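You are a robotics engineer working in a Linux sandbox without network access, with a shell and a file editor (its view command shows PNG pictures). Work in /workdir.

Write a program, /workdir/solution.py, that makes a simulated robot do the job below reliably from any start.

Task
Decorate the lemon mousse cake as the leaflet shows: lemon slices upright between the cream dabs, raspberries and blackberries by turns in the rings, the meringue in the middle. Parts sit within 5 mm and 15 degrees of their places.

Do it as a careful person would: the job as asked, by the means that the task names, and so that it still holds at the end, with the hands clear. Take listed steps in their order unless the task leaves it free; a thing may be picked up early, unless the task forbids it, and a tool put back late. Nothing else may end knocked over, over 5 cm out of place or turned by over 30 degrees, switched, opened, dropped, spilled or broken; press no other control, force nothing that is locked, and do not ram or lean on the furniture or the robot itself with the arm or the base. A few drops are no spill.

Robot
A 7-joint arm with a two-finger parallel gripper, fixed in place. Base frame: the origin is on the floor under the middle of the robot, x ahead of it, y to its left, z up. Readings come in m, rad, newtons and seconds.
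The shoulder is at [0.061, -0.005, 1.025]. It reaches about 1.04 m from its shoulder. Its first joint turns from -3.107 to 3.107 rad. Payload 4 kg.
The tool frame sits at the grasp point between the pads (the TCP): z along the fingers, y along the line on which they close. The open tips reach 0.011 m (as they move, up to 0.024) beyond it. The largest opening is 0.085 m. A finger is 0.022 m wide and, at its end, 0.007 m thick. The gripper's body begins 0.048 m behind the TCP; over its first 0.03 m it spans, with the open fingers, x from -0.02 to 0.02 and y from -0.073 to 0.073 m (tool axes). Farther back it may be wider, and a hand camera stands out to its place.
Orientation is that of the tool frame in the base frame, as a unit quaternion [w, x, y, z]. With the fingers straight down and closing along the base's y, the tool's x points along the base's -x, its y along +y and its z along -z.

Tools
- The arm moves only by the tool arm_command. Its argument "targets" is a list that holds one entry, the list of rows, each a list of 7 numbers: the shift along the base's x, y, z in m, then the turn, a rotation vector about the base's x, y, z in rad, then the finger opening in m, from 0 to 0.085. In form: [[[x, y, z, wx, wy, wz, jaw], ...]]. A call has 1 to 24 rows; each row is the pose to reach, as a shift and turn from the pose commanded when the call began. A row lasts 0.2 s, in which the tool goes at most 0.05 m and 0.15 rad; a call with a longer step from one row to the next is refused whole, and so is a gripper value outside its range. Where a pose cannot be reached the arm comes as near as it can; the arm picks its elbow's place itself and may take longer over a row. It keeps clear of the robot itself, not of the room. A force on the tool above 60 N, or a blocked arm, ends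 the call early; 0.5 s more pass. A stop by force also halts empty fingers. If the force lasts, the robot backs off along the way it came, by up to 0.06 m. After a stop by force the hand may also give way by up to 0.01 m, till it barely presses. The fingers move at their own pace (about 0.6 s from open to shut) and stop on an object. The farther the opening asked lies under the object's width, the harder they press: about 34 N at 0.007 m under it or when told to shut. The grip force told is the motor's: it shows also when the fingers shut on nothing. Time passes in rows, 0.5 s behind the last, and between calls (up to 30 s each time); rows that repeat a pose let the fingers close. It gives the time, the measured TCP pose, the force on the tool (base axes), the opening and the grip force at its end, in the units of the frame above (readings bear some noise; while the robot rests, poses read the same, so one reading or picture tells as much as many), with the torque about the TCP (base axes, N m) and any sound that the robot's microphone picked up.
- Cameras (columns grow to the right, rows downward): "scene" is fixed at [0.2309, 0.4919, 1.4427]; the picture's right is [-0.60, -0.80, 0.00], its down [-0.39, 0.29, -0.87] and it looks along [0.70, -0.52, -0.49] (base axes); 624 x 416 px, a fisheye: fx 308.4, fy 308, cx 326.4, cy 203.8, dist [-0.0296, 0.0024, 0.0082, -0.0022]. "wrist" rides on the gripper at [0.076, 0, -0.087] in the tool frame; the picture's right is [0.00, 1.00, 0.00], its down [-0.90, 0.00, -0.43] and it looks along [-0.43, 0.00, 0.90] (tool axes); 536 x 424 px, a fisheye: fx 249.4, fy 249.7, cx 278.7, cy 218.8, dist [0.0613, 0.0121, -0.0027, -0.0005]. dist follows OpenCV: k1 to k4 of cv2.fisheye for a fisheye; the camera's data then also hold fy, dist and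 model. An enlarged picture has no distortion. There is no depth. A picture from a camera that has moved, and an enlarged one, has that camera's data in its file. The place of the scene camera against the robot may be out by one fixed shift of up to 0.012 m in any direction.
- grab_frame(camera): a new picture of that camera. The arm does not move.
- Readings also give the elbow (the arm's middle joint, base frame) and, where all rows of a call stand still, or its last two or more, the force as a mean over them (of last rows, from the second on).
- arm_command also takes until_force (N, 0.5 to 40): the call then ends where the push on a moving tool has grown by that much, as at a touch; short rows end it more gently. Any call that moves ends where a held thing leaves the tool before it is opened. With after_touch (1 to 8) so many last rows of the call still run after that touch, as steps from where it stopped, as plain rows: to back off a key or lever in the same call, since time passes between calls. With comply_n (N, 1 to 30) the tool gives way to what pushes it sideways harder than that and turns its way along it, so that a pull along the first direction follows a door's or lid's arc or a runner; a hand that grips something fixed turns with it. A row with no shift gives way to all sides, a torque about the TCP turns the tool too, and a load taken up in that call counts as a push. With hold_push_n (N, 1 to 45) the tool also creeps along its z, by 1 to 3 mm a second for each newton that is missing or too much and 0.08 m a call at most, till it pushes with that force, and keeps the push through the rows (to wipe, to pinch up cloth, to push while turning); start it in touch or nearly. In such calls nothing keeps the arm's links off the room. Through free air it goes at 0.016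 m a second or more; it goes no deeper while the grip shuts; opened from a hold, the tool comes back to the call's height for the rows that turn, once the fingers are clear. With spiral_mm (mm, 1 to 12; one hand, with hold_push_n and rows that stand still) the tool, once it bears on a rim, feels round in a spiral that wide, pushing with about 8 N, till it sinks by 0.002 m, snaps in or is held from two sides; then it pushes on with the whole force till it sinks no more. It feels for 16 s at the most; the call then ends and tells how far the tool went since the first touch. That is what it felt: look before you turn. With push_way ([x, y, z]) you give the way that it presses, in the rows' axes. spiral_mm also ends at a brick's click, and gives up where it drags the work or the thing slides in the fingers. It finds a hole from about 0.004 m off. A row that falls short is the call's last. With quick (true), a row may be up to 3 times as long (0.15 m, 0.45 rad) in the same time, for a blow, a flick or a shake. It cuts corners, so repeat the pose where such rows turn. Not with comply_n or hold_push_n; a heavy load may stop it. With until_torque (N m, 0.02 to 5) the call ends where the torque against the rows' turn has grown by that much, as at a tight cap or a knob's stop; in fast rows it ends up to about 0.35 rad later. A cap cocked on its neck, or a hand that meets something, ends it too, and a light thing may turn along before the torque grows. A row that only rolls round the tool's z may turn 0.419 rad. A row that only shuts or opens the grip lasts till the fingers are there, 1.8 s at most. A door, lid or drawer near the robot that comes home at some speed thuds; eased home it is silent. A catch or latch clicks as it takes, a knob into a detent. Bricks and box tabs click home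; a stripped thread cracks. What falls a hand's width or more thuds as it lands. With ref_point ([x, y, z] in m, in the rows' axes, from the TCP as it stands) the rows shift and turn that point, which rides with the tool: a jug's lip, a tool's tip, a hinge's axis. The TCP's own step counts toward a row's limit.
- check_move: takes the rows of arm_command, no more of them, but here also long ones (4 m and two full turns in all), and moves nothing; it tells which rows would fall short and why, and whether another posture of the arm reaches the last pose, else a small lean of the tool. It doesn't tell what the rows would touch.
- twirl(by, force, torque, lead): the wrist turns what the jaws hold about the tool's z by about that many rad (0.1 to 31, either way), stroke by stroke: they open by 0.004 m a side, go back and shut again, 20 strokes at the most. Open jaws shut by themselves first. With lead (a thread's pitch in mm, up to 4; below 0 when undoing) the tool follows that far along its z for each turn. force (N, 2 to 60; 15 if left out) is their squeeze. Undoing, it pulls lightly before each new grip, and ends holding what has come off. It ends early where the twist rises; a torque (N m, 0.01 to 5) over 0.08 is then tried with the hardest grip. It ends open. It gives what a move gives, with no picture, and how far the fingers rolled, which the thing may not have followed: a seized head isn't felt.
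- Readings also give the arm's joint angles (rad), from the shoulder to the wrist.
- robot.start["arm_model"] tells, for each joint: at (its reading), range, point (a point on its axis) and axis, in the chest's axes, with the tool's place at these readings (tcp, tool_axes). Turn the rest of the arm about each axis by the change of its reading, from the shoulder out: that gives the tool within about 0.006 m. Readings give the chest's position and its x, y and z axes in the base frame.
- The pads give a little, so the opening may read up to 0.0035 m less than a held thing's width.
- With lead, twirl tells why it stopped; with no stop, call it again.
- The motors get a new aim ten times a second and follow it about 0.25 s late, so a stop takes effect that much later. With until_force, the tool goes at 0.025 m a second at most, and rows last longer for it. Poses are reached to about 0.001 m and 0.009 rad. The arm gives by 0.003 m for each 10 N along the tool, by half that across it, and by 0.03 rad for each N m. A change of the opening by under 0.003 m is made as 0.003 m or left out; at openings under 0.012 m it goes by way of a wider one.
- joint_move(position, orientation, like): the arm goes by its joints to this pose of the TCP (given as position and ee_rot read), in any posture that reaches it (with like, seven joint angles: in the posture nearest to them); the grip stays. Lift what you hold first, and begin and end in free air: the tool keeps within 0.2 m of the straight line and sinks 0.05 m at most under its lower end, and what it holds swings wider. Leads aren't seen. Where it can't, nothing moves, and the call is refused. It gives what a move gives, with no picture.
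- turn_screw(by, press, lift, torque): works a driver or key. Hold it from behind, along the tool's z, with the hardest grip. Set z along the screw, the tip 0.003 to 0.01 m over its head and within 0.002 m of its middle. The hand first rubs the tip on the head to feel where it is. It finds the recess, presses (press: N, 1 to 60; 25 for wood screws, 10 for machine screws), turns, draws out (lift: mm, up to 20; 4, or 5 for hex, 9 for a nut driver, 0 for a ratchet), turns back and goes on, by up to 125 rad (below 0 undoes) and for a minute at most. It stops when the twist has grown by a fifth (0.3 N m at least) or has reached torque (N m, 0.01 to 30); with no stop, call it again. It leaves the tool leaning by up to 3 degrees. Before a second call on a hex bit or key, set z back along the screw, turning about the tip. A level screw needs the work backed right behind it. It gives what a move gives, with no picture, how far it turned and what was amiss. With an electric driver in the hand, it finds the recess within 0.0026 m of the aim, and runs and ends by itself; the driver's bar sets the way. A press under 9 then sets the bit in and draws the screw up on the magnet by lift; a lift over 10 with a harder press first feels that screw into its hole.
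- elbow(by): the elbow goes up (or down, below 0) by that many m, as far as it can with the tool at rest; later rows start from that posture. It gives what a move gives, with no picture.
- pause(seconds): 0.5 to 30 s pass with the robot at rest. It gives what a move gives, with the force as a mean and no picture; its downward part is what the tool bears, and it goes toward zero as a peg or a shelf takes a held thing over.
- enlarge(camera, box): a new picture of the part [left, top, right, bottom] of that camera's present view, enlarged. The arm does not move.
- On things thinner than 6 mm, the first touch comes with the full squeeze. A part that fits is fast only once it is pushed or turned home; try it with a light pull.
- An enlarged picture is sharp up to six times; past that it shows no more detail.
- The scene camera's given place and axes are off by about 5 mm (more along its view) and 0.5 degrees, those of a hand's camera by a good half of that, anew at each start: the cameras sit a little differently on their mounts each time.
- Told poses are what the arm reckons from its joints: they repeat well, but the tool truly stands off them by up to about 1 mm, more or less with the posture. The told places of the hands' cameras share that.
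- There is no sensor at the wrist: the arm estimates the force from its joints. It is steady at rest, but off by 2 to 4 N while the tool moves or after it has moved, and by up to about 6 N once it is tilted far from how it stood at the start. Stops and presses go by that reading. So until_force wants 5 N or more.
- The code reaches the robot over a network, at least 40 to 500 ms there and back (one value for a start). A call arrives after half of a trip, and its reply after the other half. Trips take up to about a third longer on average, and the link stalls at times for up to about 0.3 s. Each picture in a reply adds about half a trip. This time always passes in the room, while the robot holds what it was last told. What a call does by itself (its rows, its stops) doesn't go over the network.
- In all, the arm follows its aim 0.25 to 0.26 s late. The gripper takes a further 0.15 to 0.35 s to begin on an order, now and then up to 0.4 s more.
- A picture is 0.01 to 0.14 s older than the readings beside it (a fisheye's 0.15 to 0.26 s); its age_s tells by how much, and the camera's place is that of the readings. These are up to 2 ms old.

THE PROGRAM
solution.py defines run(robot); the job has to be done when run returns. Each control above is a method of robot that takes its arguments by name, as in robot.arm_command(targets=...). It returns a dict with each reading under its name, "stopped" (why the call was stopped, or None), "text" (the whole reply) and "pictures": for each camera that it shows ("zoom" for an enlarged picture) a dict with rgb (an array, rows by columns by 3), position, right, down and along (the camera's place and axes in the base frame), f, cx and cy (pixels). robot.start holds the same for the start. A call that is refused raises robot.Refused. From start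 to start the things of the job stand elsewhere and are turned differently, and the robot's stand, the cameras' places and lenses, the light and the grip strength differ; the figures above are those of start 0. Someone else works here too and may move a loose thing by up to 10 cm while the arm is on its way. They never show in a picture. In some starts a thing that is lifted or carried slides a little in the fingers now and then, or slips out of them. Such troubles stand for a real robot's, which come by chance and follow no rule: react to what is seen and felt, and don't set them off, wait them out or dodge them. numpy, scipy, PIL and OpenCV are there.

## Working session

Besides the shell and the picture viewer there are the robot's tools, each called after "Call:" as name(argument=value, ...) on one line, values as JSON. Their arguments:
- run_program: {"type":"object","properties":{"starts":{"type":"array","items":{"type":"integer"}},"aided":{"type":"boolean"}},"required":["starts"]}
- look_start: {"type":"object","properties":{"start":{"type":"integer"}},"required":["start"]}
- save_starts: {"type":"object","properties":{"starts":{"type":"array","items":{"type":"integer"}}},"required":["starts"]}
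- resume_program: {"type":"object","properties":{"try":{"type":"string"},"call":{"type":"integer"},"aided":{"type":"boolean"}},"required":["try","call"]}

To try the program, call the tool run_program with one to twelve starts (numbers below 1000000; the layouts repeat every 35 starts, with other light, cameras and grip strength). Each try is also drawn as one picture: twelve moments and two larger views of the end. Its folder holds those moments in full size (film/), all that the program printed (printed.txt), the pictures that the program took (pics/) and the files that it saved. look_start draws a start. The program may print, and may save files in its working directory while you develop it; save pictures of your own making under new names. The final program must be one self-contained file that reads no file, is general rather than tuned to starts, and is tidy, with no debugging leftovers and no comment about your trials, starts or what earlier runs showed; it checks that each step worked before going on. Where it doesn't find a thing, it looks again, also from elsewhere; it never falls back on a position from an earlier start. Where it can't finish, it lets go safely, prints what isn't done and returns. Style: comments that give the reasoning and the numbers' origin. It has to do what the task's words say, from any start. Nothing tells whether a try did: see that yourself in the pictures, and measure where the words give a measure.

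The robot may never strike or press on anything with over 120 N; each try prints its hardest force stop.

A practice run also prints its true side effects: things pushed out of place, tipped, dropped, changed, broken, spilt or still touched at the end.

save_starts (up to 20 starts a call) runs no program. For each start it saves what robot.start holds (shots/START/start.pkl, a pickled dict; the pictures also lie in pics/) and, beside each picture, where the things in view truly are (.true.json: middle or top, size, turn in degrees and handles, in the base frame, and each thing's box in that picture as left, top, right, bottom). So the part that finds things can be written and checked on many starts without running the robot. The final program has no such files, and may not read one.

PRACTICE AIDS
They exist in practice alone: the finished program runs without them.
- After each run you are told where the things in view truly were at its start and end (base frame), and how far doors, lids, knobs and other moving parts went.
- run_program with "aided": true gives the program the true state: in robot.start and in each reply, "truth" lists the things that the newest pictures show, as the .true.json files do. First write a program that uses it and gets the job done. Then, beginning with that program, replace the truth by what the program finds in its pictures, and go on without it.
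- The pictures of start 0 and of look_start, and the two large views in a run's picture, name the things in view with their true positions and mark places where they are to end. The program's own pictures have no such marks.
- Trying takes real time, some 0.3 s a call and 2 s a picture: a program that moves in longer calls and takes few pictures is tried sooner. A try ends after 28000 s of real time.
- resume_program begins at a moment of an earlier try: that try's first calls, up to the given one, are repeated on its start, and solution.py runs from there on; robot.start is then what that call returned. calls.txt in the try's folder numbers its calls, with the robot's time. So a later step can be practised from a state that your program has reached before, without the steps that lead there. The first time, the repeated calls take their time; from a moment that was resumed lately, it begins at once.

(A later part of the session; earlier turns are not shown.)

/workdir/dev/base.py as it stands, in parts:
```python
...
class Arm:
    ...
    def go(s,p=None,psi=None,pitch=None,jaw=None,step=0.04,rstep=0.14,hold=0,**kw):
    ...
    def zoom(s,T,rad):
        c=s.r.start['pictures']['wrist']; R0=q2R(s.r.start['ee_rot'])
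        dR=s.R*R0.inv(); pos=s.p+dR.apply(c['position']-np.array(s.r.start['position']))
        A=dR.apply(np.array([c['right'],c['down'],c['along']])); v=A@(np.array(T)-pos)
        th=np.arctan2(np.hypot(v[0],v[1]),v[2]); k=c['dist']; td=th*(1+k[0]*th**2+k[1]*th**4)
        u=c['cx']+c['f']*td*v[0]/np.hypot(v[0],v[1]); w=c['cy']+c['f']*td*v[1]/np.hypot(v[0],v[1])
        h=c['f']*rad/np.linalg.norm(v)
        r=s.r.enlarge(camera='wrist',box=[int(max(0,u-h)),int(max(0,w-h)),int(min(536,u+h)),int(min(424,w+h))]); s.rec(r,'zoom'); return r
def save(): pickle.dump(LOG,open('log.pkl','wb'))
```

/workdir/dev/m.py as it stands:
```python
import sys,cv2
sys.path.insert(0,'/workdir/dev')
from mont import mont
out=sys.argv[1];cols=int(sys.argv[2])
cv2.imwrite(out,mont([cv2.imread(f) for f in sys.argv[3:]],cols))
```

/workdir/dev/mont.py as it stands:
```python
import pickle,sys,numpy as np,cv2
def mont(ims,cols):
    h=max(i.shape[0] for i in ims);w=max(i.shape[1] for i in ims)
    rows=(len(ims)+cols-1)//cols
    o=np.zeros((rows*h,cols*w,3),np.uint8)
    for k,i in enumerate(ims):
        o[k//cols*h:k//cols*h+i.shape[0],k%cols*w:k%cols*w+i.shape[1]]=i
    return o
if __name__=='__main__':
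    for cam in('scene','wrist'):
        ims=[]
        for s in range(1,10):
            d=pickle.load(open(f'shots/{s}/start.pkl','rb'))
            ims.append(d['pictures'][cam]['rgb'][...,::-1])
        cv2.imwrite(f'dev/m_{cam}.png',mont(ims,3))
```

View /workdir/dev/a.png

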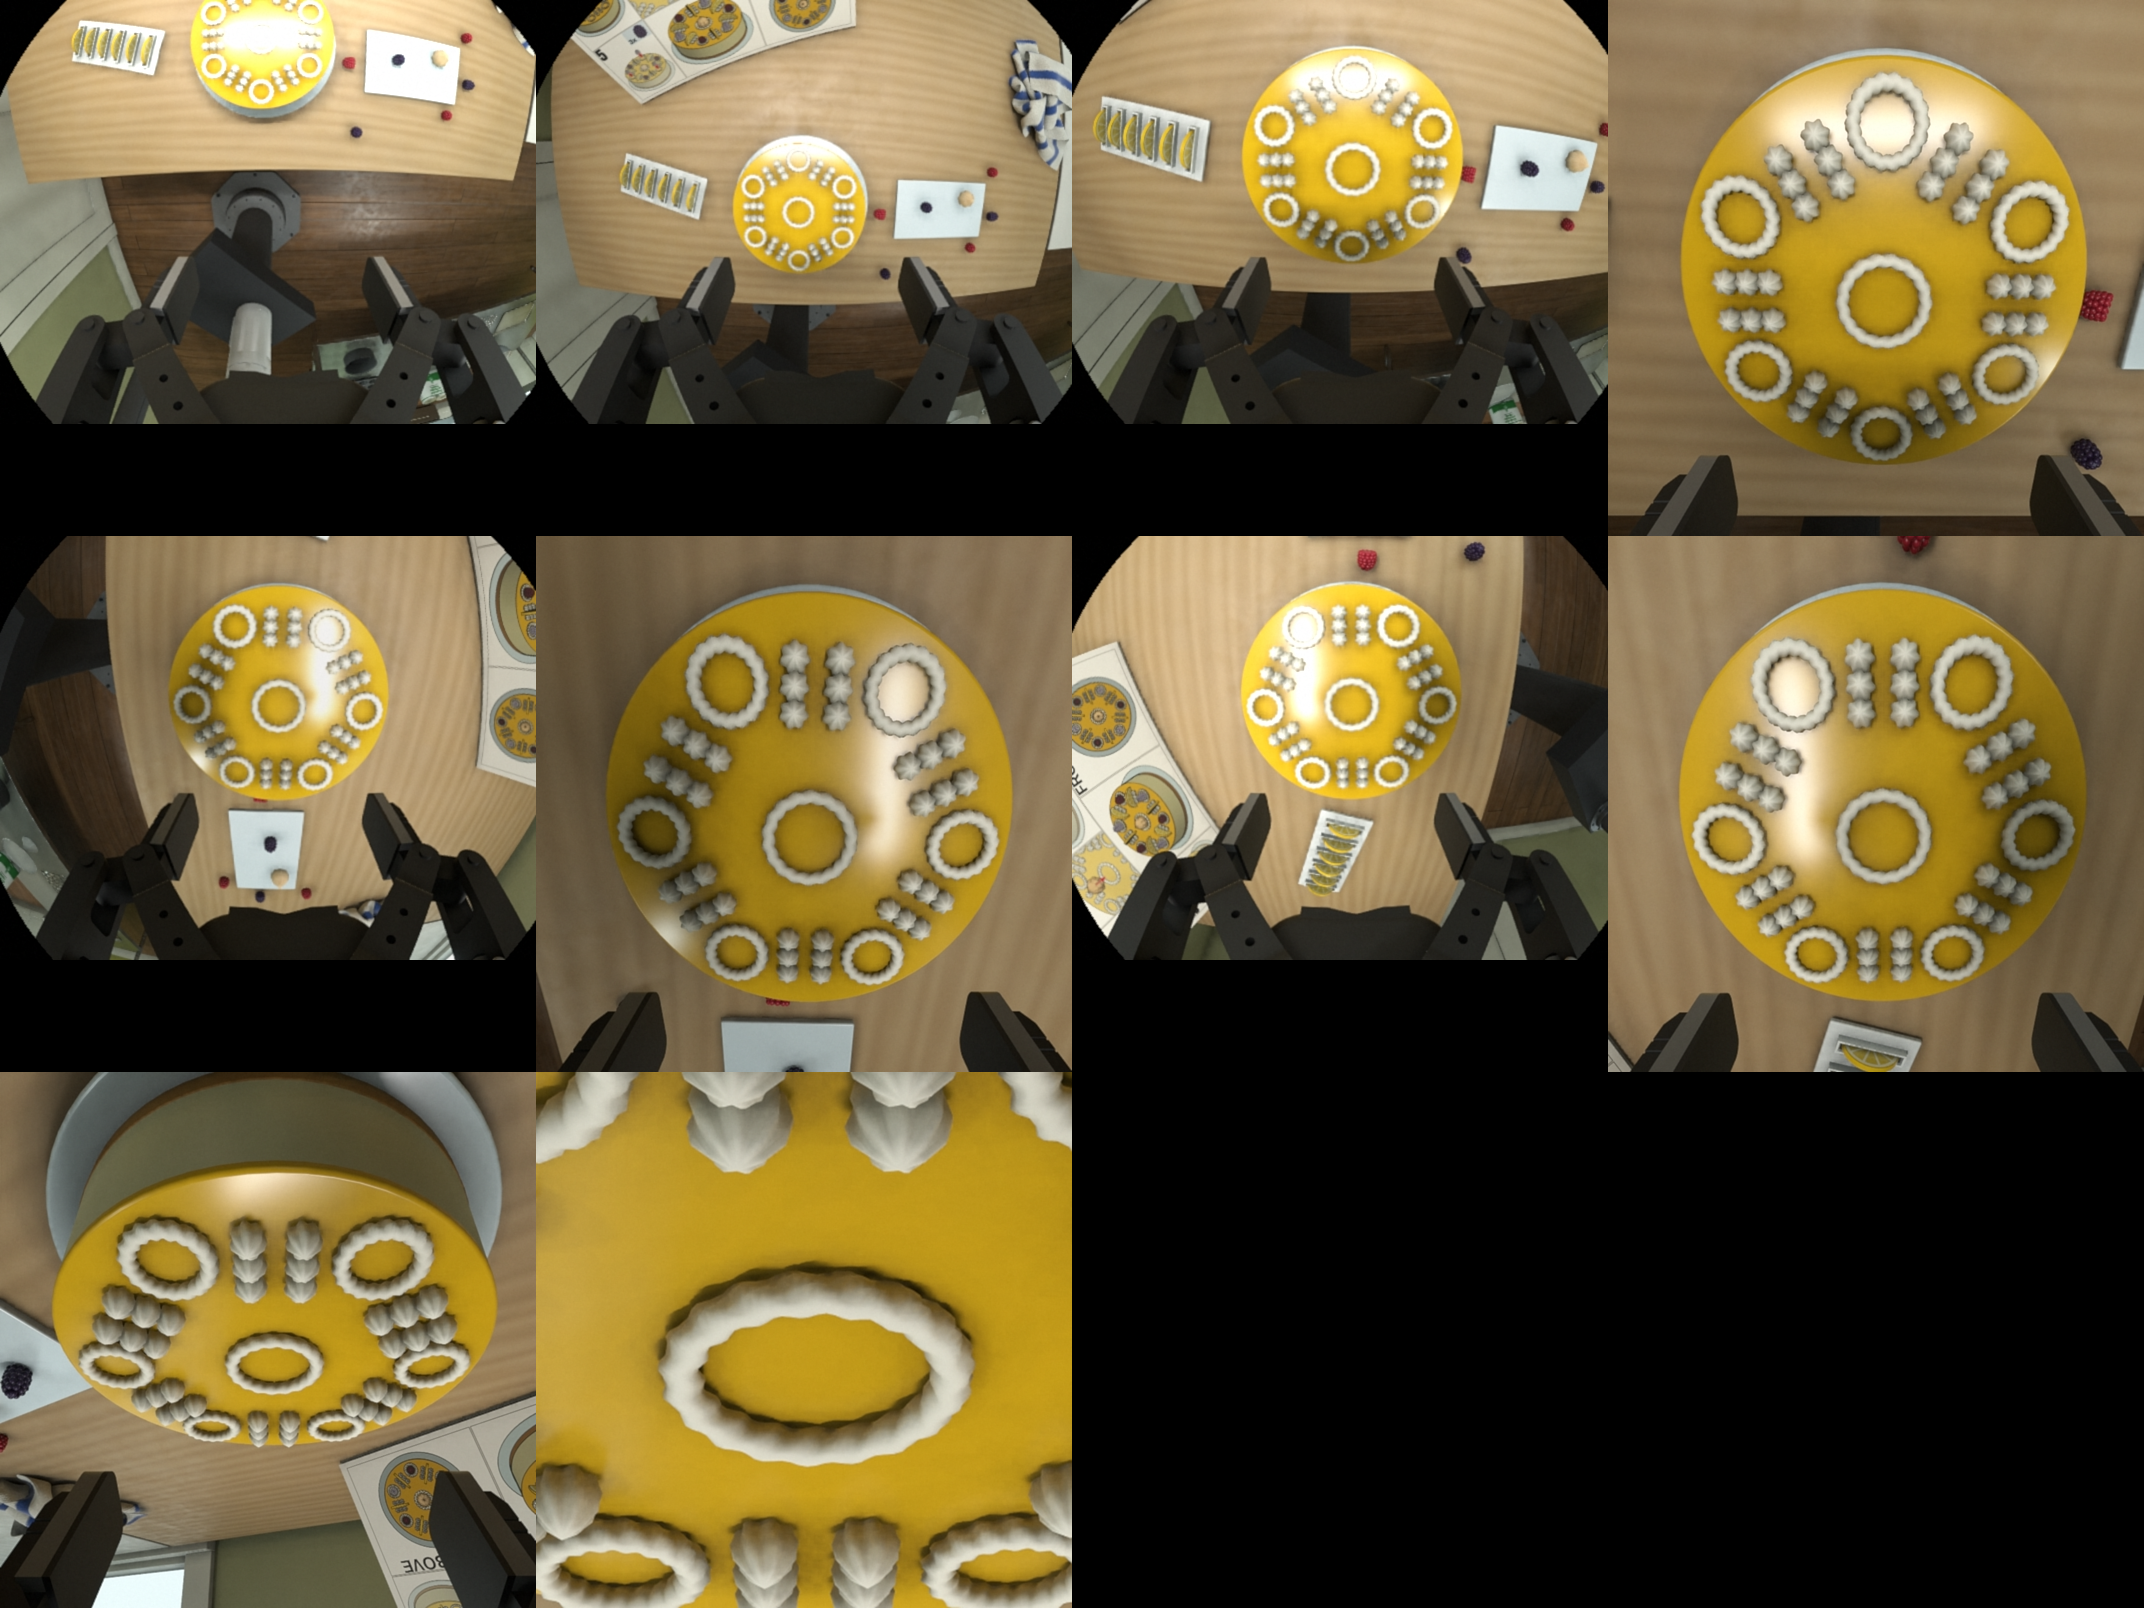

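View /workdir/dev/b.png

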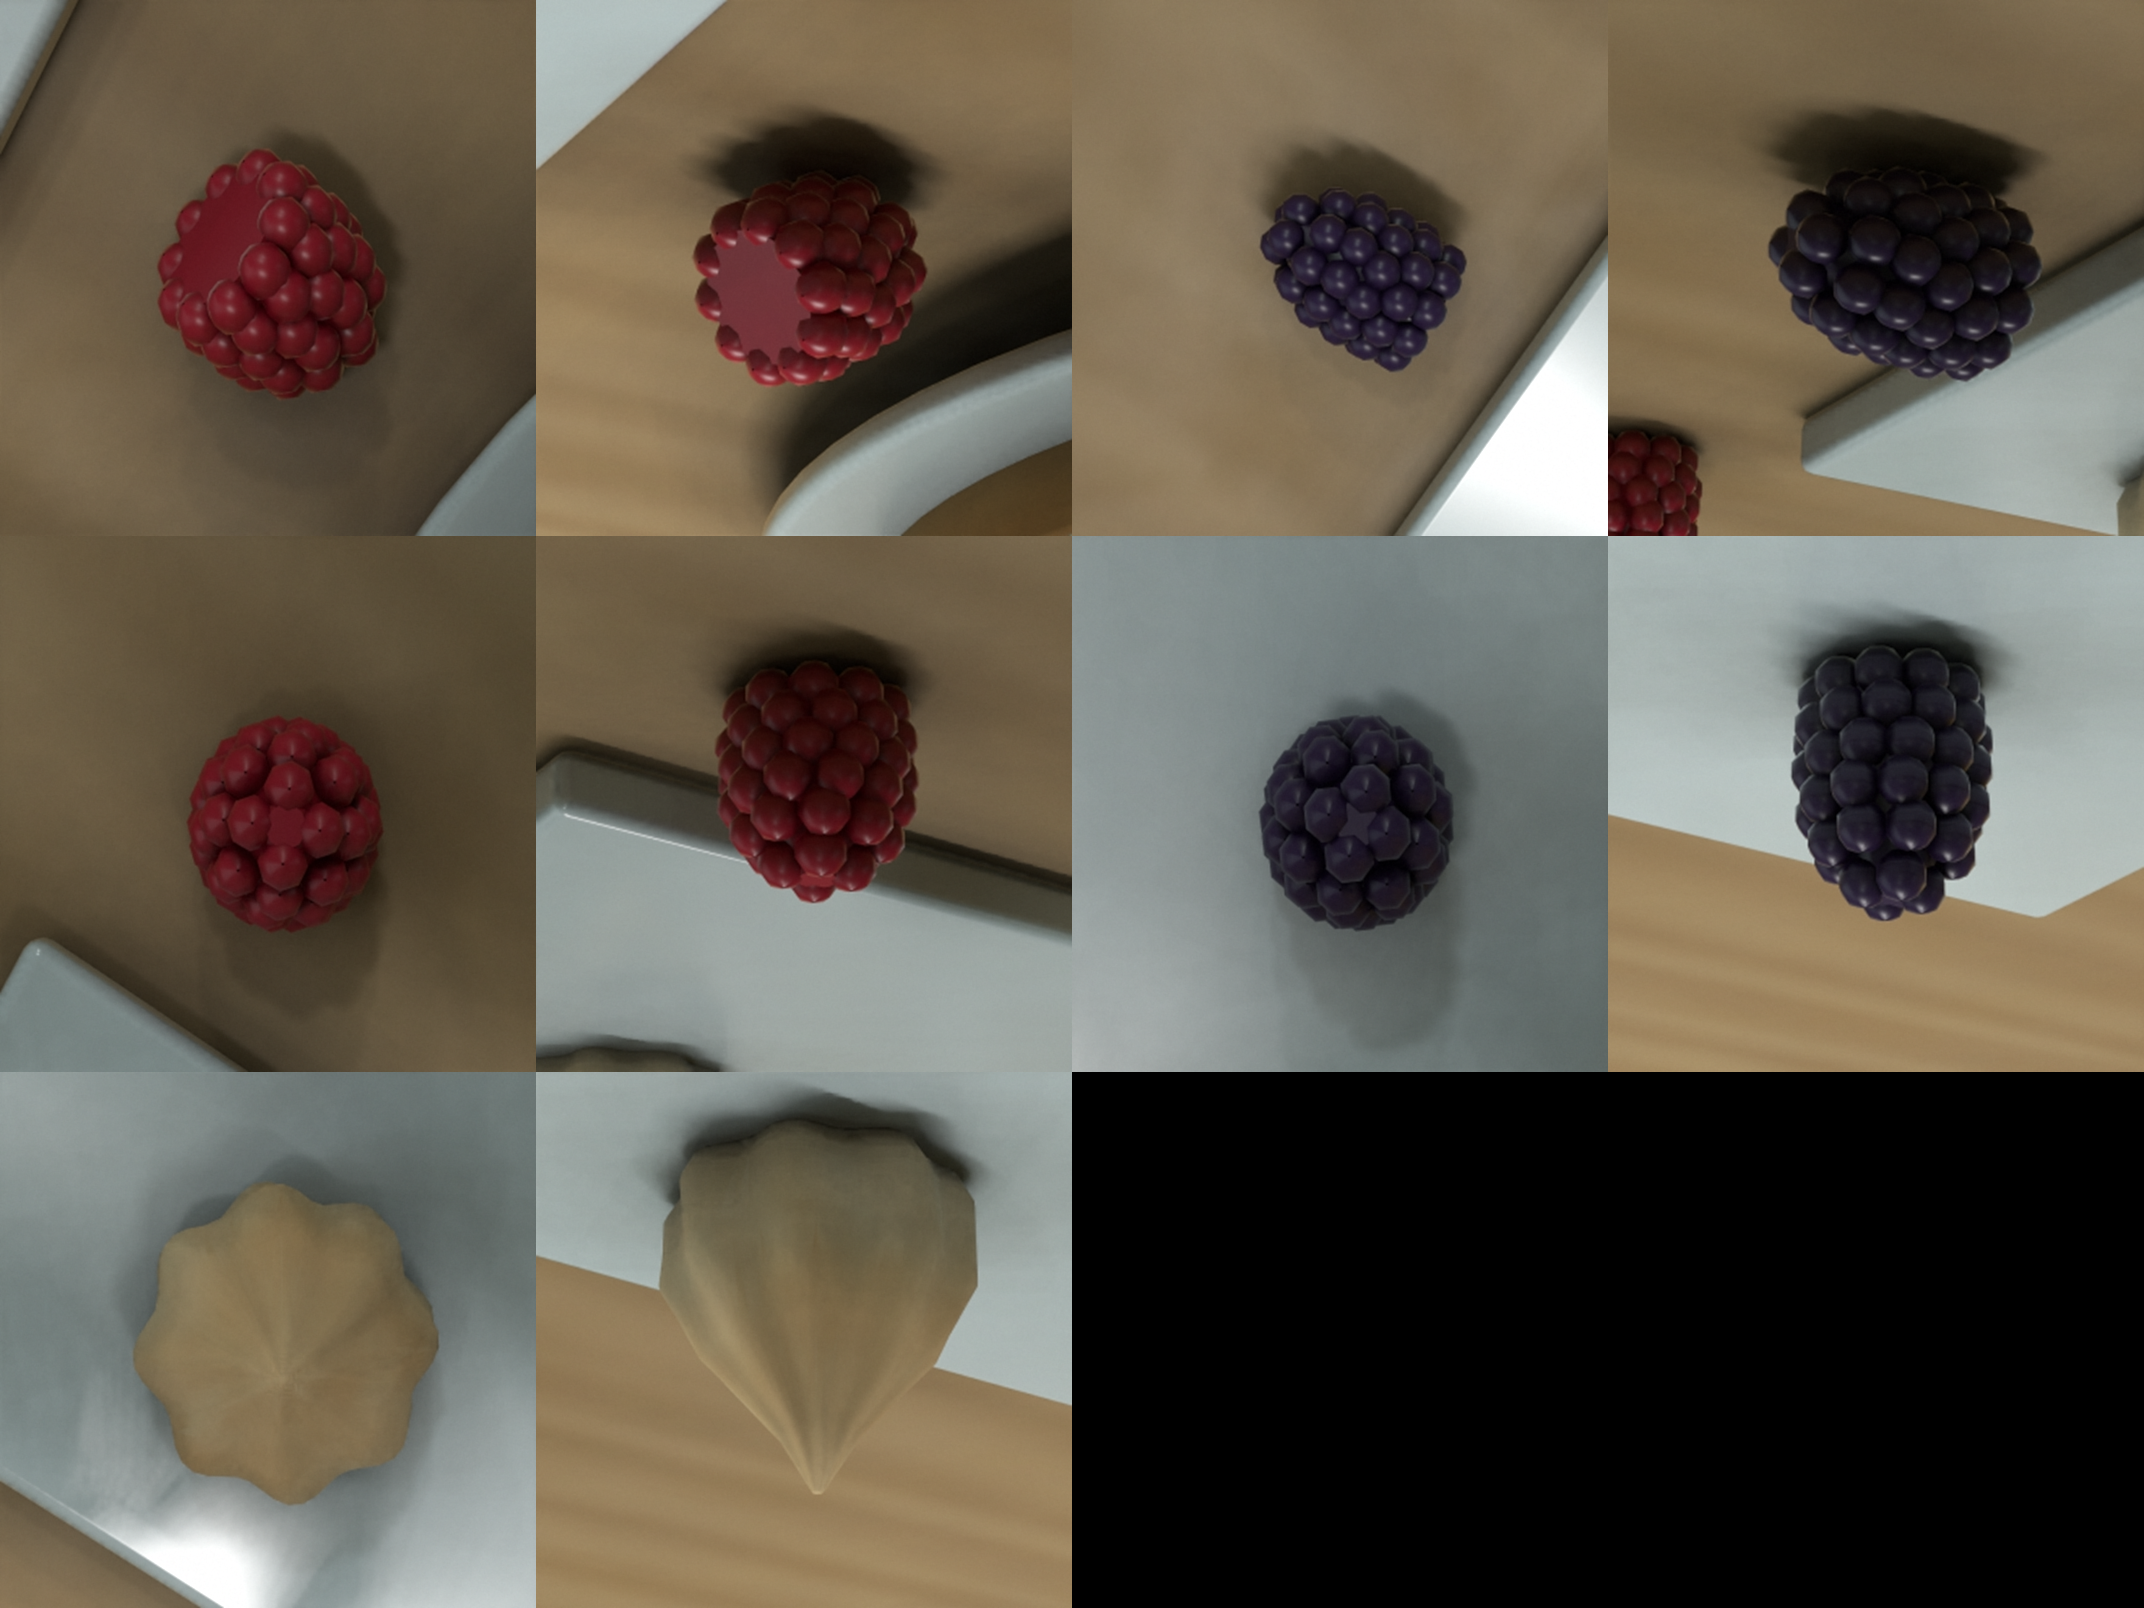

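```bash
cd /workdir; cat > dev/t1.py <<'E'
import pickle,numpy as np,cv2,sys
sys.path.insert(0,'dev')
from mont import mont
np.set_printoptions(precision=4,suppress=True,linewidth=200)
for s in range(0,35,3):
    d=pickle.load(open(f'shots/{s}/start.pkl','rb')); c=d['pictures']['wrist']; m=d['arm_model']
    A=np.array(m['tool_axes'])
    print(s,A@(c['position']-d['position']),A@c['along'],A@c['right'],c['f'],c['fy'],c['cx'],c['cy'],c['dist'],c['rgb'].shape,d['chest position'],m['point'][0],np.array(m['tcp'])+d['chest position']-d['position'])
L=pickle.load(open('runs/005_start0/log.pkl','rb'))
def ortho(c,C,z,half,res,yaw=0):
    g=np.arange(-half,half,res); X,Y=np.meshgrid(g,-g)
    P=np.stack([C[0]+X*np.cos(yaw)-Y*np.sin(yaw),C[1]+X*np.sin(yaw)+Y*np.cos(yaw),0*X+z],-1)-c['position']
    u=c['cx']+c['f']*(P@c['right'])/(P@c['along']); v=c['cy']+c['f']*(P@c['down'])/(P@c['along'])
    return cv2.remap(c['rgb'],u.astype('f4'),v.astype('f4'),cv2.INTER_LINEAR)
ims=[]
for i in (3,5,7):
    o=ortho(L[i]['pic'],[.505,.387],0.818,0.11,0.0003,np.radians(-46))[...,::-1].copy()
    for k in range(-10,11):
        p=int(round((0.11+k*0.01)/0.0003)); cv2.line(o,(p,362),(p,372),(255,0,0)); cv2.line(o,(362,p),(372,p),(255,0,0))
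    ims.append(o)
cv2.imwrite('dev/a.png',mont(ims[:2],2))
for l in L:
    print({k:(v.shape if k=='rgb' else v) for k,v in l['pic'].items() if k in('f','cx','cy','age_s','rgb')})
print([t for t in L[1]['truth'] if 'berry' not in t['name'] and 'slice' not in t['name']])
E
python3 dev/t1.py
```

```text
0 [ 0.076   0.001  -0.0867] [-0.4308  0.0012  0.9024] [-0.0002  1.     -0.0014] 249.4 249.7 278.7 218.8 [ 0.0613  0.0121 -0.0027 -0.0005] (424, 536, 3) [0.0001, 0.0002, 1.0245] [0.06, 0.0, -0.1284] [ 0.0002  0.0001 -0.0005]
3 [ 0.0758  0.0013 -0.0869] [-0.4301  0.001   0.9028] [ 0.0008  1.     -0.0008] 249.4 249.7 278.7 218.8 [ 0.0613  0.0121 -0.0027 -0.0005] (424, 536, 3) [-0.0002, -0.0, 1.0249] [0.06, 0.0, -0.1284] [0.     0.     0.0001]
6 [ 0.0759  0.0013 -0.0872] [-0.4303 -0.0007  0.9026] [-0.0001  1.      0.0008] 249.4 249.7 278.7 218.8 [ 0.0613  0.0121 -0.0027 -0.0005] (424, 536, 3) [0.0, -0.0001, 1.0249] [0.06, 0.0, -0.1284] [0.0002 0.     0.0002]
9 [ 0.0762  0.0016 -0.0872] [-0.4307  0.      0.9025] [0.0006 1.     0.0001] 249.4 249.7 278.7 218.8 [ 0.0613  0.0121 -0.0027 -0.0005] (424, 536, 3) [-0.0001, -0.0001, 1.0248] [0.06, 0.0, -0.1284] [-0.0002  0.0001  0.0001]
12 [ 0.0759  0.0011 -0.0869] [-0.4299 -0.0004  0.9029] [-0.0007  1.      0.0001] 249.4 249.7 278.7 218.8 [ 0.0613  0.0121 -0.0027 -0.0005] (424, 536, 3) [-0.0002, 0.0, 1.0248] [0.06, 0.0, -0.1284] [-0.0002 -0.0001 -0.0001]
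15 [ 0.0759  0.0014 -0.0869] [-0.4303 -0.0007  0.9027] [0.0015 1.     0.0014] 249.4 249.7 278.7 218.8 [ 0.0613  0.0121 -0.0027 -0.0005] (424, 536, 3) [0.0, -0.0001, 1.0246] [0.06, 0.0, -0.1284] [ 0.0001 -0.0002 -0.0002]
18 [ 0.0761  0.0013 -0.0871] [-0.4299 -0.0003  0.9028] [-0.0012  1.     -0.0003] 249.4 249.7 278.7 218.8 [ 0.0613  0.0121 -0.0027 -0.0005] (424, 536, 3) [-0.0001, -0.0001, 1.0247] [0.06, 0.0, -0.1284] [-0.0001 -0.0001 -0.0001]
21 [ 0.076   0.0014 -0.0869] [-0.43    0.0001  0.9028] [-0.0007  1.     -0.0004] 249.4 249.7 278.7 218.8 [ 0.0613  0.0121 -0.0027 -0.0005] (424, 536, 3) [-0.0001, -0.0001, 1.0248] [0.06, 0.0, -0.1284] [ 0.     -0.0001 -0.    ]
24 [ 0.0759  0.0013 -0.0869] [-0.4308 -0.0015  0.9024] [-0.0005  1.      0.0014] 249.4 249.7 278.7 218.8 [ 0.0613  0.0121 -0.0027 -0.0005] (424, 536, 3) [0.0001, -0.0, 1.025] [0.06, 0.0, -0.1284] [0.0001 0.0001 0.0001]
27 [ 0.076   0.0015 -0.087 ] [-0.4308  0.0018  0.9025] [ 0.001   1.     -0.0015] 249.4 249.7 278.7 218.8 [ 0.0613  0.0121 -0.0027 -0.0005] (424, 536, 3) [-0.0002, 0.0, 1.0248] [0.06, 0.0, -0.1284] [-0.0001  0.     -0.    ]
30 [ 0.0758  0.0011 -0.0872] [-0.4293 -0.0001  0.9032] [0.0001 1.     0.0002] 249.4 249.7 278.7 218.8 [ 0.0613  0.0121 -0.0027 -0.0005] (424, 536, 3) [-0.0, -0.0001, 1.0248] [0.06, 0.0, -0.1284] [ 0.0002 -0.0001  0.0002]
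33 [ 0.0761  0.0013 -0.0874] [-0.4303 -0.0007  0.9027] [-0.0004  1.      0.0007] 249.4 249.7 278.7 218.8 [ 0.0613  0.0121 -0.0027 -0.0005] (424, 536, 3) [-0.0002, -0.0001, 1.0247] [0.06, 0.0, -0.1284] [-0.0002 -0.0001  0.0002]
{'f': 249.4, 'cx': 278.7, 'cy': 218.8, 'age_s': 0.185, 'rgb': (424, 536, 3)}
{'f': 249.4, 'cx': 278.7, 'cy': 218.8, 'age_s': 0.205, 'rgb': (424, 536, 3)}
{'f': 249.4, 'cx': 278.7, 'cy': 218.8, 'age_s': 0.189, 'rgb': (424, 536, 3)}
{'f': 426.1, 'cx': 272.1, 'cy': 386.6, 'age_s': 0.2, 'rgb': (536, 536, 3)}
{'f': 249.4, 'cx': 278.7, 'cy': 218.8, 'age_s': 0.177, 'rgb': (424, 536, 3)}
{'f': 428.1, 'cx': 273.3, 'cy': 387.1, 'age_s': 0.178, 'rgb': (536, 536, 3)}
{'f': 249.4, 'cx': 278.7, 'cy': 218.8, 'age_s': 0.201, 'rgb': (424, 536, 3)}
{'f': 428.1, 'cx': 273.3, 'cy': 388.1, 'age_s': 0.178, 'rgb': (536, 536, 3)}
{'f': 445.8, 'cx': 272.1, 'cy': 327.6, 'age_s': 0.206, 'rgb': (536, 536, 3)}
{'f': 1424.5, 'cx': 274.7, 'cy': 412.2, 'age_s': 0.183, 'rgb': (536, 536, 3)}
{'f': 1759.6, 'cx': 289.2, 'cy': 1129.2, 'age_s': 0.199, 'rgb': (536, 536, 3)}
{'f': 1999.5, 'cx': 293.6, 'cy': 274.6, 'age_s': 0.187, 'rgb': (536, 536, 3)}
{'f': 1999.5, 'cx': 281.4, 'cy': 587.9, 'age_s': 0.197, 'rgb': (536, 536, 3)}
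{'f': 1999.5, 'cx': 281.9, 'cy': 274.6, 'age_s': 0.192, 'rgb': (536, 536, 3)}
{'f': 1779.5, 'cx': 289.1, 'cy': 1151.6, 'age_s': 0.204, 'rgb': (536, 536, 3)}
{'f': 1999.5, 'cx': 281.9, 'cy': 294.6, 'age_s': 0.181, 'rgb': (536, 536, 3)}
{'f': 1779.5, 'cx': 289.1, 'cy': 1151.6, 'age_s': 0.203, 'rgb': (536, 536, 3)}
{'f': 1999.5, 'cx': 289.7, 'cy': 270.2, 'age_s': 0.198, 'rgb': (536, 536, 3)}
{'f': 1999.5, 'cx': 291.2, 'cy': 952.4, 'age_s': 0.174, 'rgb': (536, 536, 3)}
{'f': 1999.5, 'cx': 281.9, 'cy': 286.3, 'age_s': 0.189, 'rgb': (536, 536, 3)}
[{'name': 'lemon mousse cake', 'centre': [0.505, 0.387, 0.784], 'size': [0.233, 0.233, 0.088], 'yaw': -46.0, 'tilt': 0, 'foot_top_z': [0.74, 0.828]}, {'name': 'toasted meringue', 'centre': [0.733, 0.175, 0.764], 'size': [0.031, 0.031, 0.032], 'yaw': 135.0, 'tilt': 0, 'foot_top_z': [0.748, 0.78]}, {'name': 'cake leaflet', 'centre': [0.658, 0.728, 0.873], 'size': [0.42, 0.193, 0.265], 'yaw': -29.0, 'tilt': 0, 'foot_top_z': [0.74, 1.005]}]
```

View /workdir/dev/a.png

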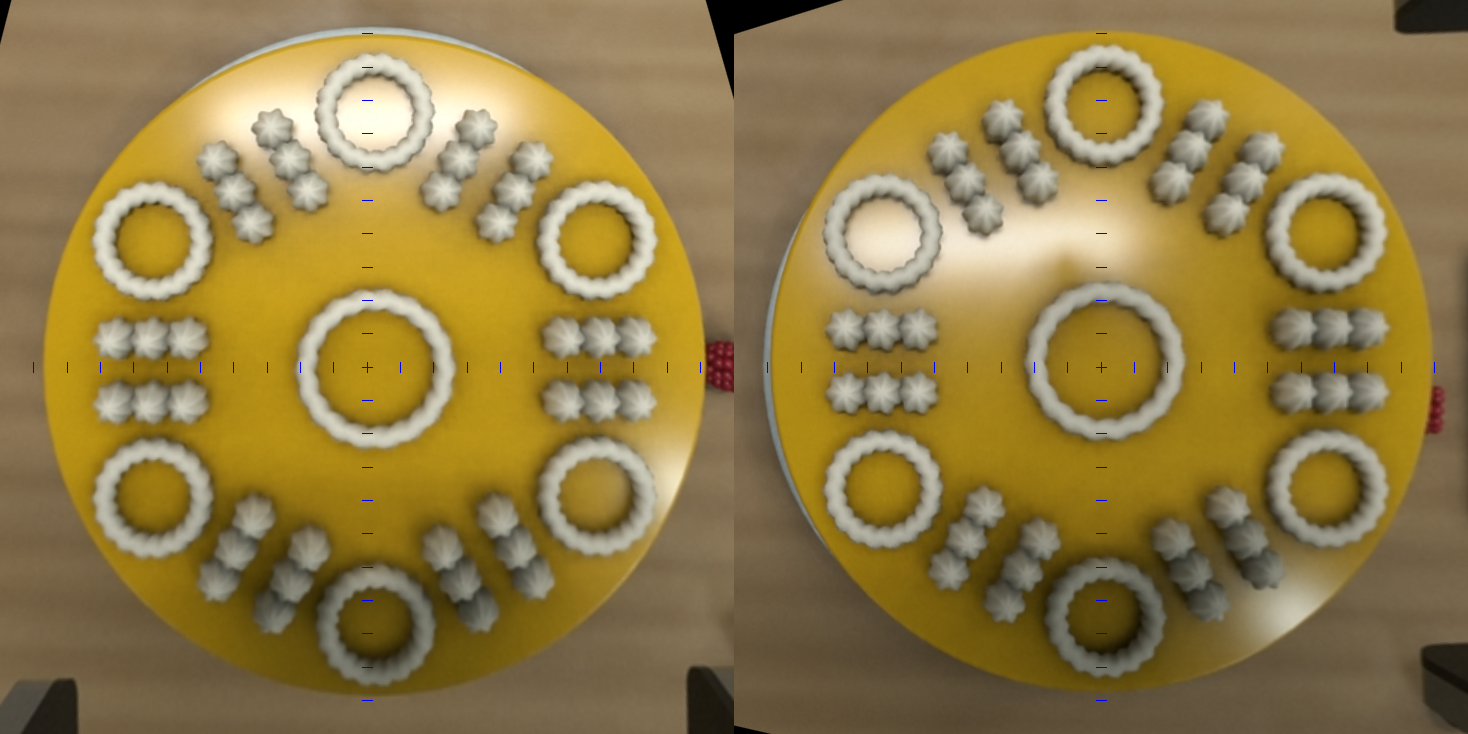

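```bash
cd /workdir; cat dev/base.py > solution.py; cat >> solution.py <<'E'
def near(a,T):
    r=a.zoom(T,0.04)
    th=[t for t in r['truth'] if 'cake' not in t['name']]
    t=min(th,key=lambda t:np.linalg.norm(np.array(t['centre'])-T)); print('   truth',t['name'],t['centre'],t['yaw'],t['tilt'],t['size'],{k:v for k,v in t.items() if k not in('name','centre','yaw','tilt','size','foot_top_z','box')})
def run(robot):
    a=Arm(robot)
    C=np.array([0.505,0.387,0.815]); cy=np.radians(-46)
    a.go([0.4,0.25,1.0],np.pi/4,0)
    a.go([0.4,0.45,0.9],np.radians(26),0)
    robot.enlarge(camera='wrist',box=[150,230,230,330]); robot.enlarge(camera='wrist',box=[340,230,420,330])
    a.go(jaw=0.02,hold=3)
    robot.enlarge(camera='wrist',box=[230,220,330,320])
    S=np.array([0.375,0.536,0.76])
    a.go([*S[:2],0.82],hold=2); near(a,S)
    a.go([*S[:2],0.787],step=0.01,hold=2); a.go(hold=1)
    a.go(jaw=0.0035,hold=5); near(a,S)
    a.go([*S[:2],0.88],step=0.02)
    T=C+0.067*np.array([np.cos(cy+np.pi/3),np.sin(cy+np.pi/3),0])
    a.go([*T[:2],0.88],cy+np.pi/3,hold=2); near(a,T+[0,0,0.03])
    a.go([*T[:2],0.86],hold=2); a.go([*T[:2],0.86],hold=2)
    a.go([*T[:2],0.857],step=0.004,hold=2); near(a,T)
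    a.go(jaw=0.016,hold=3); a.go([*T[:2],0.9],step=0.02); near(a,T)
    for B,h,jaws,k in (([0.521,0.175],0.74,[0.022,0.019],2),([0.684,0.079],0.74,[0.0],4),([0.661,0.223],0.748,[0.02,0.017,0.014],0)):
        B=np.array([*B,h+0.01])
        a.go([*B[:2],0.89],np.pi/4,jaw=0.034); a.go([*B[:2],0.82],hold=2)
        a.go([*B[:2],h+0.007+0.024],step=0.01,hold=2); near(a,B)
        for j in jaws: a.go(jaw=j,hold=4)
        near(a,B)
        a.go([*B[:2],0.89],step=0.02)
        an=cy+np.pi/6+k*np.pi/3
        T=C+0.077*np.array([np.cos(an),np.sin(an),0])
        a.go([*T[:2],0.89],np.pi/4,hold=2); near(a,T+[0,0,0.04])
        a.go([*T[:2],0.815+0.002+0.031],step=0.01,hold=2); near(a,T)
        a.go(jaw=0.028,hold=3); a.go([*T[:2],0.9],step=0.02); near(a,T)
    save()
E
```

```text
(no output)
```

Call:
run_program(starts=[0], aided=true)

```text
start 0: the program ran to its end; ended at 88 s after 68 calls; force stops 0; side effects: raspberry broken; blackberry broken; picture: runs/006_start0/film.png
truly, at the start (base frame, m): lemon mousse cake middle [0.505, 0.387, 0.784], turned -46.0 degrees; lemon slice middle [0.375, 0.536, 0.76], turned -154.0 degrees; lemon slice middle [0.361, 0.564, 0.76], turned -154.0 degrees; lemon slice middle [0.347, 0.592, 0.76], turned -154.0 degrees; lemon slice middle [0.333, 0.62, 0.76], turned -154.0 degrees; lemon slice middle [0.32, 0.648, 0.76], turned -154.0 degrees; lemon slice middle [0.306, 0.675, 0.76], turned -154.0 degrees; raspberry middle [0.59, 0.274, 0.749], turned -100.0 degrees; blackberry middle [0.763, 0.095, 0.75], turned -134.0 degrees; raspberry middle [0.684, 0.079, 0.751], turned -63.0 degrees; blackberry middle [0.521, 0.175, 0.753], turned -17.0 degrees; blackberry middle [0.661, 0.223, 0.761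], turned 16.0 degrees; toasted meringue middle [0.733, 0.175, 0.764], turned 135.0 degrees
truly, at the end (base frame, m): lemon mousse cake middle [0.505, 0.387, 0.784], turned -46.0 degrees; lemon slice middle [0.57, 0.403, 0.83], turned -166.0 degrees; lemon slice middle [0.361, 0.564, 0.76], turned -154.0 degrees; lemon slice middle [0.347, 0.592, 0.76], turned -154.0 degrees; lemon slice middle [0.333, 0.62, 0.76], turned -154.0 degrees; lemon slice middle [0.32, 0.648, 0.76], turned -154.0 degrees; lemon slice middle [0.306, 0.675, 0.76], turned -154.0 degrees; raspberry middle [0.59, 0.274, 0.749], turned -100.0 degrees; blackberry middle [0.763, 0.095, 0.75], turned -134.0 degrees; raspberry middle [0.449, 0.334, 0.829], turned -63.0 degrees; blackberry middle [0.486, 0.461, 0.831], turned -17.0 degrees; raspberry middle [0.816, 0.168, 0.751], turned 141.0 degrees; blackberry middle [0.579, 0.366, 0.831], turned 15.0 degrees; toasted meringue middle [0.733, 0.175, 0.764], turned 135.0 degrees; china berry board middle [0.684, 0.189, 0.744], turned -45.0 degrees; cake leaflet middle [0.658, 0.728, 0.873], turned -29.0 degrees
 0.22  1.05 -0.09] w 0.0276 0.1 [1.0, 0.3, -0.5] []
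   truth raspberry [0.449, 0.334, 0.829] -63.0 0 [0.02, 0.02, 0.021] {}
go t=68.8 [0.661 0.223 0.89 ] psi 0.79 pitch 0.00 err [0.2 1.1 0.2] [ 0.007 -0.001 -0.   ] q [ 0.26  0.95 -0.28  0.88  0.24  1.34  0.31] w 0.0336 0.0 [1.5, 0.3, -0.2] []
go t=71.0 [0.661 0.223 0.82 ] psi 0.79 pitch 0.00 err [ 0.4 -1.1  0.6] [ 0.     0.004 -0.   ] q [ 0.24  1.01 -0.27  0.99  0.25  1.17  0.3 ] w 0.0336 0.2 [1.0, -0.9, -0.5] []
go t=73.0 [0.661 0.223 0.779] psi 0.79 pitch 0.00 err [ 0.1 -0.2 -0.4] [-0.006 -0.002 -0.   ] q [ 0.24  1.06 -0.26  1.01  0.25  1.1   0.3 ] w 0.0336 0.3 [0.7, -0.8, -0.4] []
   truth blackberry [0.661, 0.223, 0.761] 16.0 0 [0.02, 0.02, 0.025] {}
go t=74.8 [0.6611 0.2228 0.7786] psi 0.79 pitch 0.00 err [-0.2  0.   0. ] [ 0.001 -0.002 -0.   ] q [ 0.25  1.06 -0.26  1.01  0.25  1.1   0.29] w 0.0199 0.8 [1.9, -0.9, -0.3] []
stopped stopped in row 5: the held thing left the tool; the commanded pose is now the measured one
go t=77.3 [0.6609 0.2228 0.7786] psi 0.79 pitch 0.00 err [0.  0.1 0.2] [ 0.001 -0.002 -0.   ] q [ 0.25  1.06 -0.26  1.01  0.25  1.1   0.29] w 0.0204 0.0 [1.8, -0.8, -0.5] []
go t=79.0 [0.6609 0.2229 0.7788] psi 0.79 pitch 0.00 err [0. 0. 0.] [ 0.001 -0.002 -0.   ] q [ 0.25  1.06 -0.26  1.01  0.25  1.1   0.29] w 0.0139 0.7 [1.8, -0.9, -0.4] []
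   truth blackberry [0.66, 0.223, 0.761] 16.0 0 [0.02, 0.02, 0.025] {}
go t=81.0 [0.661 0.223 0.89 ] psi 0.79 pitch 0.00 err [-0.4  0.9 -0.1] [ 0.001  0.003 -0.   ] q [ 0.25  0.94 -0.27  0.89  0.22  1.33  0.32] w 0.0139 0.8 [0.7, -0.5, -1.7] []
go t=83.1 [0.579  0.3658 0.89  ] psi 0.79 pitch 0.00 err [ 0.3 -0.4 -0.1] [ 0.001  0.003 -0.   ] q [ 0.51  0.92 -0.26  0.93  0.22  1.31  0.06] w 0.0139 0.5 [1.0, 0.2, 0.7] []
   truth blackberry [0.579, 0.365, 0.871] 16.0 0 [0.02, 0.02, 0.025] {}
go t=85.3 [0.579  0.3658 0.848 ] psi 0.79 pitch 0.00 err [ 0.4 -0.1  0.4] [ 0.001  0.003 -0.   ] q [ 0.51  0.96 -0.25  0.98  0.22  1.22  0.05] w 0.0139 1.0 [1.1, -0.7, 2.1] []
   truth blackberry [0.579, 0.366, 0.831] 15.0 0 [0.02, 0.02, 0.025] {}
go t=87.0 [0.5794 0.3657 0.8484] psi 0.79 pitch 0.00 err [ 0.1 -0.1 -0.1] [-0.005 -0.004 -0.   ] q [ 0.5   0.97 -0.26  0.98  0.22  1.22  0.06] w 0.0281 0.1 [1.1, -1.1, 0.7] []
go t=88.2 [0.579  0.3658 0.9   ] psi 0.79 pitch 0.00 err [-0.6  0.3  0. ] [-0.001  0.002 -0.   ] q [ 0.52  0.92 -0.26  0.91  0.21  1.33  0.06] w 0.0281 0.2 [1.4, -0.6, -0.9] []
   truth blackberry [0.579, 0.366, 0.831] 15.0 0 [0.02, 0.02, 0.025] {}
```

```bash
cd /workdir; sed -E 's/ q \[[^]]*\]//; s/psi [^ ]* pitch [^ ]* //' runs/006_start0/printed.txt | head -52; cd runs/006_start0/pics;  python3 /workdir/dev/m.py /workdir/dev/a.png 4 $(ls *zoom.png | head -8); 
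```

```text
go t=7.0 [0.4  0.25 1.  ] err [ 0.  -0.8  0.1] [ 0.001 -0.002  0.006] w 0.0852 0.0 [1.8, -1.7, 0.3] []
go t=8.9 [0.4  0.45 0.9 ] err [-0.5  1.1  0.4] [-0.002  0.001 -0.   ] w 0.0852 0.1 [1.3, -1.1, -0.2] []
go t=10.7 [0.3995 0.4511 0.9004] err [ 0.5 -0.3  0. ] [ 0.001 -0.004 -0.002] w 0.0199 0.1 [0.5, -0.8, -0.9] []
go t=12.6 [0.375 0.536 0.82 ] err [ 0.  -0.2 -0.3] [-0.004  0.001 -0.002] w 0.0199 0.1 [0.7, -0.9, -1.7] []
   truth lemon slice [0.375, 0.536, 0.76] -154.0 0 [0.05, 0.005, 0.025] {}
go t=14.6 [0.375 0.536 0.787] err [-0.2 -0.2  0. ] [-0.004 -0.001 -0.002] w 0.0199 0.0 [1.2, -1.2, 0.6] []
go t=15.6 [0.3748 0.5358 0.787 ] err [0.1 0.3 0.1] [0.01  0.    0.006] w 0.0199 0.0 [1.4, -1.5, 1.2] []
go t=17.5 [0.3749 0.5361 0.7871] err [-0.1 -0.2  0.3] [-0.004 -0.001 -0.002] w 0.0029 29.0 [0.9, -1.3, 0.3] []
   truth lemon slice [0.375, 0.536, 0.761] -154.0 1 [0.05, 0.005, 0.025] {}
go t=19.3 [0.375 0.536 0.88 ] err [ 0.  -0.3 -0.4] [-0.004 -0.001 -0.002] w 0.0029 28.2 [1.1, 0.7, -1.5] []
go t=21.5 [0.57   0.4032 0.88  ] err [ 0.1 -0.2  0. ] [ 0.006 -0.001  0.004] w 0.0029 28.6 [0.4, 0.3, 0.3] []
   truth lemon slice [0.57, 0.403, 0.853] -166.0 1 [0.05, 0.005, 0.025] {}
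go t=23.0 [0.57   0.4032 0.86  ] err [0.4 0.1 0.4] [-0.001  0.008  0.004] w 0.0029 28.6 [1.3, -0.6, -1.5] []
go t=24.2 [0.57   0.4032 0.86  ] err [-0.3  0.4  0.1] [ 0.001 -0.008 -0.004] w 0.0029 28.4 [1.1, -1.3, -0.8] []
go t=25.6 [0.57   0.4032 0.857 ] err [0.2 0.1 0.1] [-0.     0.002  0.002] w 0.0029 28.7 [0.7, 1.0, 2.0] []
   truth lemon slice [0.57, 0.404, 0.83] -166.0 0 [0.05, 0.005, 0.025] {}
go t=27.2 [0.5702 0.4033 0.8571] err [-0.2 -0.3 -0.4] [-0.     0.002  0.002] w 0.0161 0.1 [0.4, 0.1, -0.8] []
go t=28.5 [0.57   0.4032 0.9   ] err [-0.6  0.3  0.2] [-0.     0.002 -0.006] w 0.0161 0.1 [0.3, -0.8, -1.3] []
   truth lemon slice [0.57, 0.404, 0.831] -166.0 0 [0.05, 0.005, 0.025] {}
go t=30.7 [0.521 0.175 0.89 ] err [ 0.4 -0.3  0. ] [-0.004 -0.002  0.001] w 0.034 0.0 [1.2, 0.7, -0.3] []
go t=32.1 [0.521 0.175 0.82 ] err [-0.1  0.1 -0.2] [ 0.004 -0.005  0.001] w 0.034 0.2 [1.3, -0.6, -0.6] []
go t=34.1 [0.521 0.175 0.771] err [0.1 0.5 0. ] [-0.003  0.003  0.003] w 0.034 0.1 [1.2, -0.8, 0.9] []
   truth blackberry [0.521, 0.175, 0.753] -17.0 0 [0.02, 0.02, 0.025] {}
go t=36.0 [0.5211 0.1755 0.771 ] err [0.  0.1 0. ] [ 0.003 -0.001 -0.005] w 0.0221 0.1 [0.8, -1.0, 1.0] []
go t=37.6 [0.5211 0.1756 0.771 ] err [0.1 0.  0.1] [ 0.004 -0.     0.004] w 0.0196 1.8 [0.4, -0.7, 0.3] []
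   truth blackberry [0.52, 0.176, 0.753] -17.0 0 [0.02, 0.02, 0.025] {}
go t=39.7 [0.521 0.175 0.89 ] err [-0.1 -0.1  0.2] [-0.004  0.005  0.004] w 0.0196 0.9 [1.7, 0.3, -1.7] []
go t=42.3 [0.4864 0.4617 0.89  ] err [-0.4 -0.6 -0.5] [ 0.002 -0.006 -0.007] w 0.0196 1.6 [1.3, -0.5, -0.8] []
   truth blackberry [0.485, 0.461, 0.871] -17.0 0 [0.02, 0.02, 0.025] {}
go t=44.5 [0.4864 0.4617 0.848 ] err [ 0.8 -0.3  0.1] [-0.007  0.001  0.001] w 0.0196 1.2 [1.2, 1.0, 0.4] []
   truth blackberry [0.486, 0.462, 0.831] -17.0 0 [0.02, 0.02, 0.025] {}
go t=46.2 [0.4872 0.4614 0.8481] err [-0.1  0.1  0. ] [0.007 0.003 0.001] w 0.0283 0.1 [1.3, -0.4, 0.8] []
go t=47.4 [0.4864 0.4617 0.9   ] err [-0.3  0.5 -0.1] [ 0.002 -0.004  0.001] w 0.0283 0.1 [0.9, -0.7, -0.7] []
   truth blackberry [0.486, 0.461, 0.831] -17.0 0 [0.02, 0.02, 0.025] {}
go t=50.5 [0.684 0.079 0.89 ] err [ 0.   0.1 -0.6] [-0.007 -0.003 -0.   ] w 0.0343 0.1 [0.7, -0.6, -0.4] []
go t=51.9 [0.684 0.079 0.82 ] err [ 0.3 -0.3  1. ] [ 0.002  0.001 -0.   ] w 0.0343 0.0 [1.9, -0.4, -1.1] []
go t=54.1 [0.684 0.079 0.771] err [-0.7  0.3 -0.2] [ 0.002  0.001 -0.   ] w 0.0343 0.1 [1.4, -0.5, 0.0] []
   truth raspberry [0.684, 0.079, 0.751] -63.0 0 [0.02, 0.02, 0.021] {}
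go t=56.0 [0.6833 0.0793 0.7708] err [0.2 0.  0.5] [ 0.002  0.001 -0.   ] w 0.0089 34.5 [1.9, -0.4, 0.7] []
   truth raspberry [0.683, 0.08, 0.751] -64.0 0 [0.02, 0.02, 0.021] {}
go t=58.0 [0.684 0.079 0.89 ] err [ 0.2 -0.1 -0.5] [-0. -0. -0.] w 0.0089 33.9 [2.1, -0.1, -1.4] []
go t=60.9 [0.4496 0.3335 0.89  ] err [ 0.2 -0.  -0.4] [0.002 0.001 0.001] w 0.0089 33.6 [1.4, -1.1, -1.1] []
   truth raspberry [0.449, 0.334, 0.869] -63.0 0 [0.02, 0.02, 0.021] {}
go t=63.1 [0.4496 0.3335 0.848 ] err [-0.   0.5  1.5] [-0.001  0.002 -0.   ] w 0.0089 34.0 [0.6, 0.0, 4.3] []
   truth raspberry [0.449, 0.335, 0.828] -63.0 0 [0.02, 0.02, 0.021] {}
go t=64.8 [0.4496 0.334  0.8495] err [-0.4 -0.6 -1.4] [-0.001  0.002 -0.   ] w 0.0276 0.1 [1.3, 0.3, 0.6] []
go t=66.0 [0.4496 0.3335 0.9   ] err [ 0.1 -0.2  0.2] [-0.007 -0.003 -0.   ] w 0.0276 0.1 [1.0, 0.3, -0.5] []
   truth raspberry [0.449, 0.334, 0.829] -63.0 0 [0.02, 0.02, 0.021] {}
go t=68.8 [0.661 0.223 0.89 ] err [0.2 1.1 0.2] [ 0.007 -0.001 -0.   ] w 0.0336 0.0 [1.5, 0.3, -0.2] []
go t=71.0 [0.661 0.223 0.82 ] err [ 0.4 -1.1  0.6] [ 0.     0.004 -0.   ] w 0.0336 0.2 [1.0, -0.9, -0.5] []
go t=73.0 [0.661 0.223 0.779] err [ 0.1 -0.2 -0.4] [-0.006 -0.002 -0.   ] w 0.0336 0.3 [0.7, -0.8, -0.4] []
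   truth blackberry [0.661, 0.223, 0.761] 16.0 0 [0.02, 0.02, 0.025] {}
```

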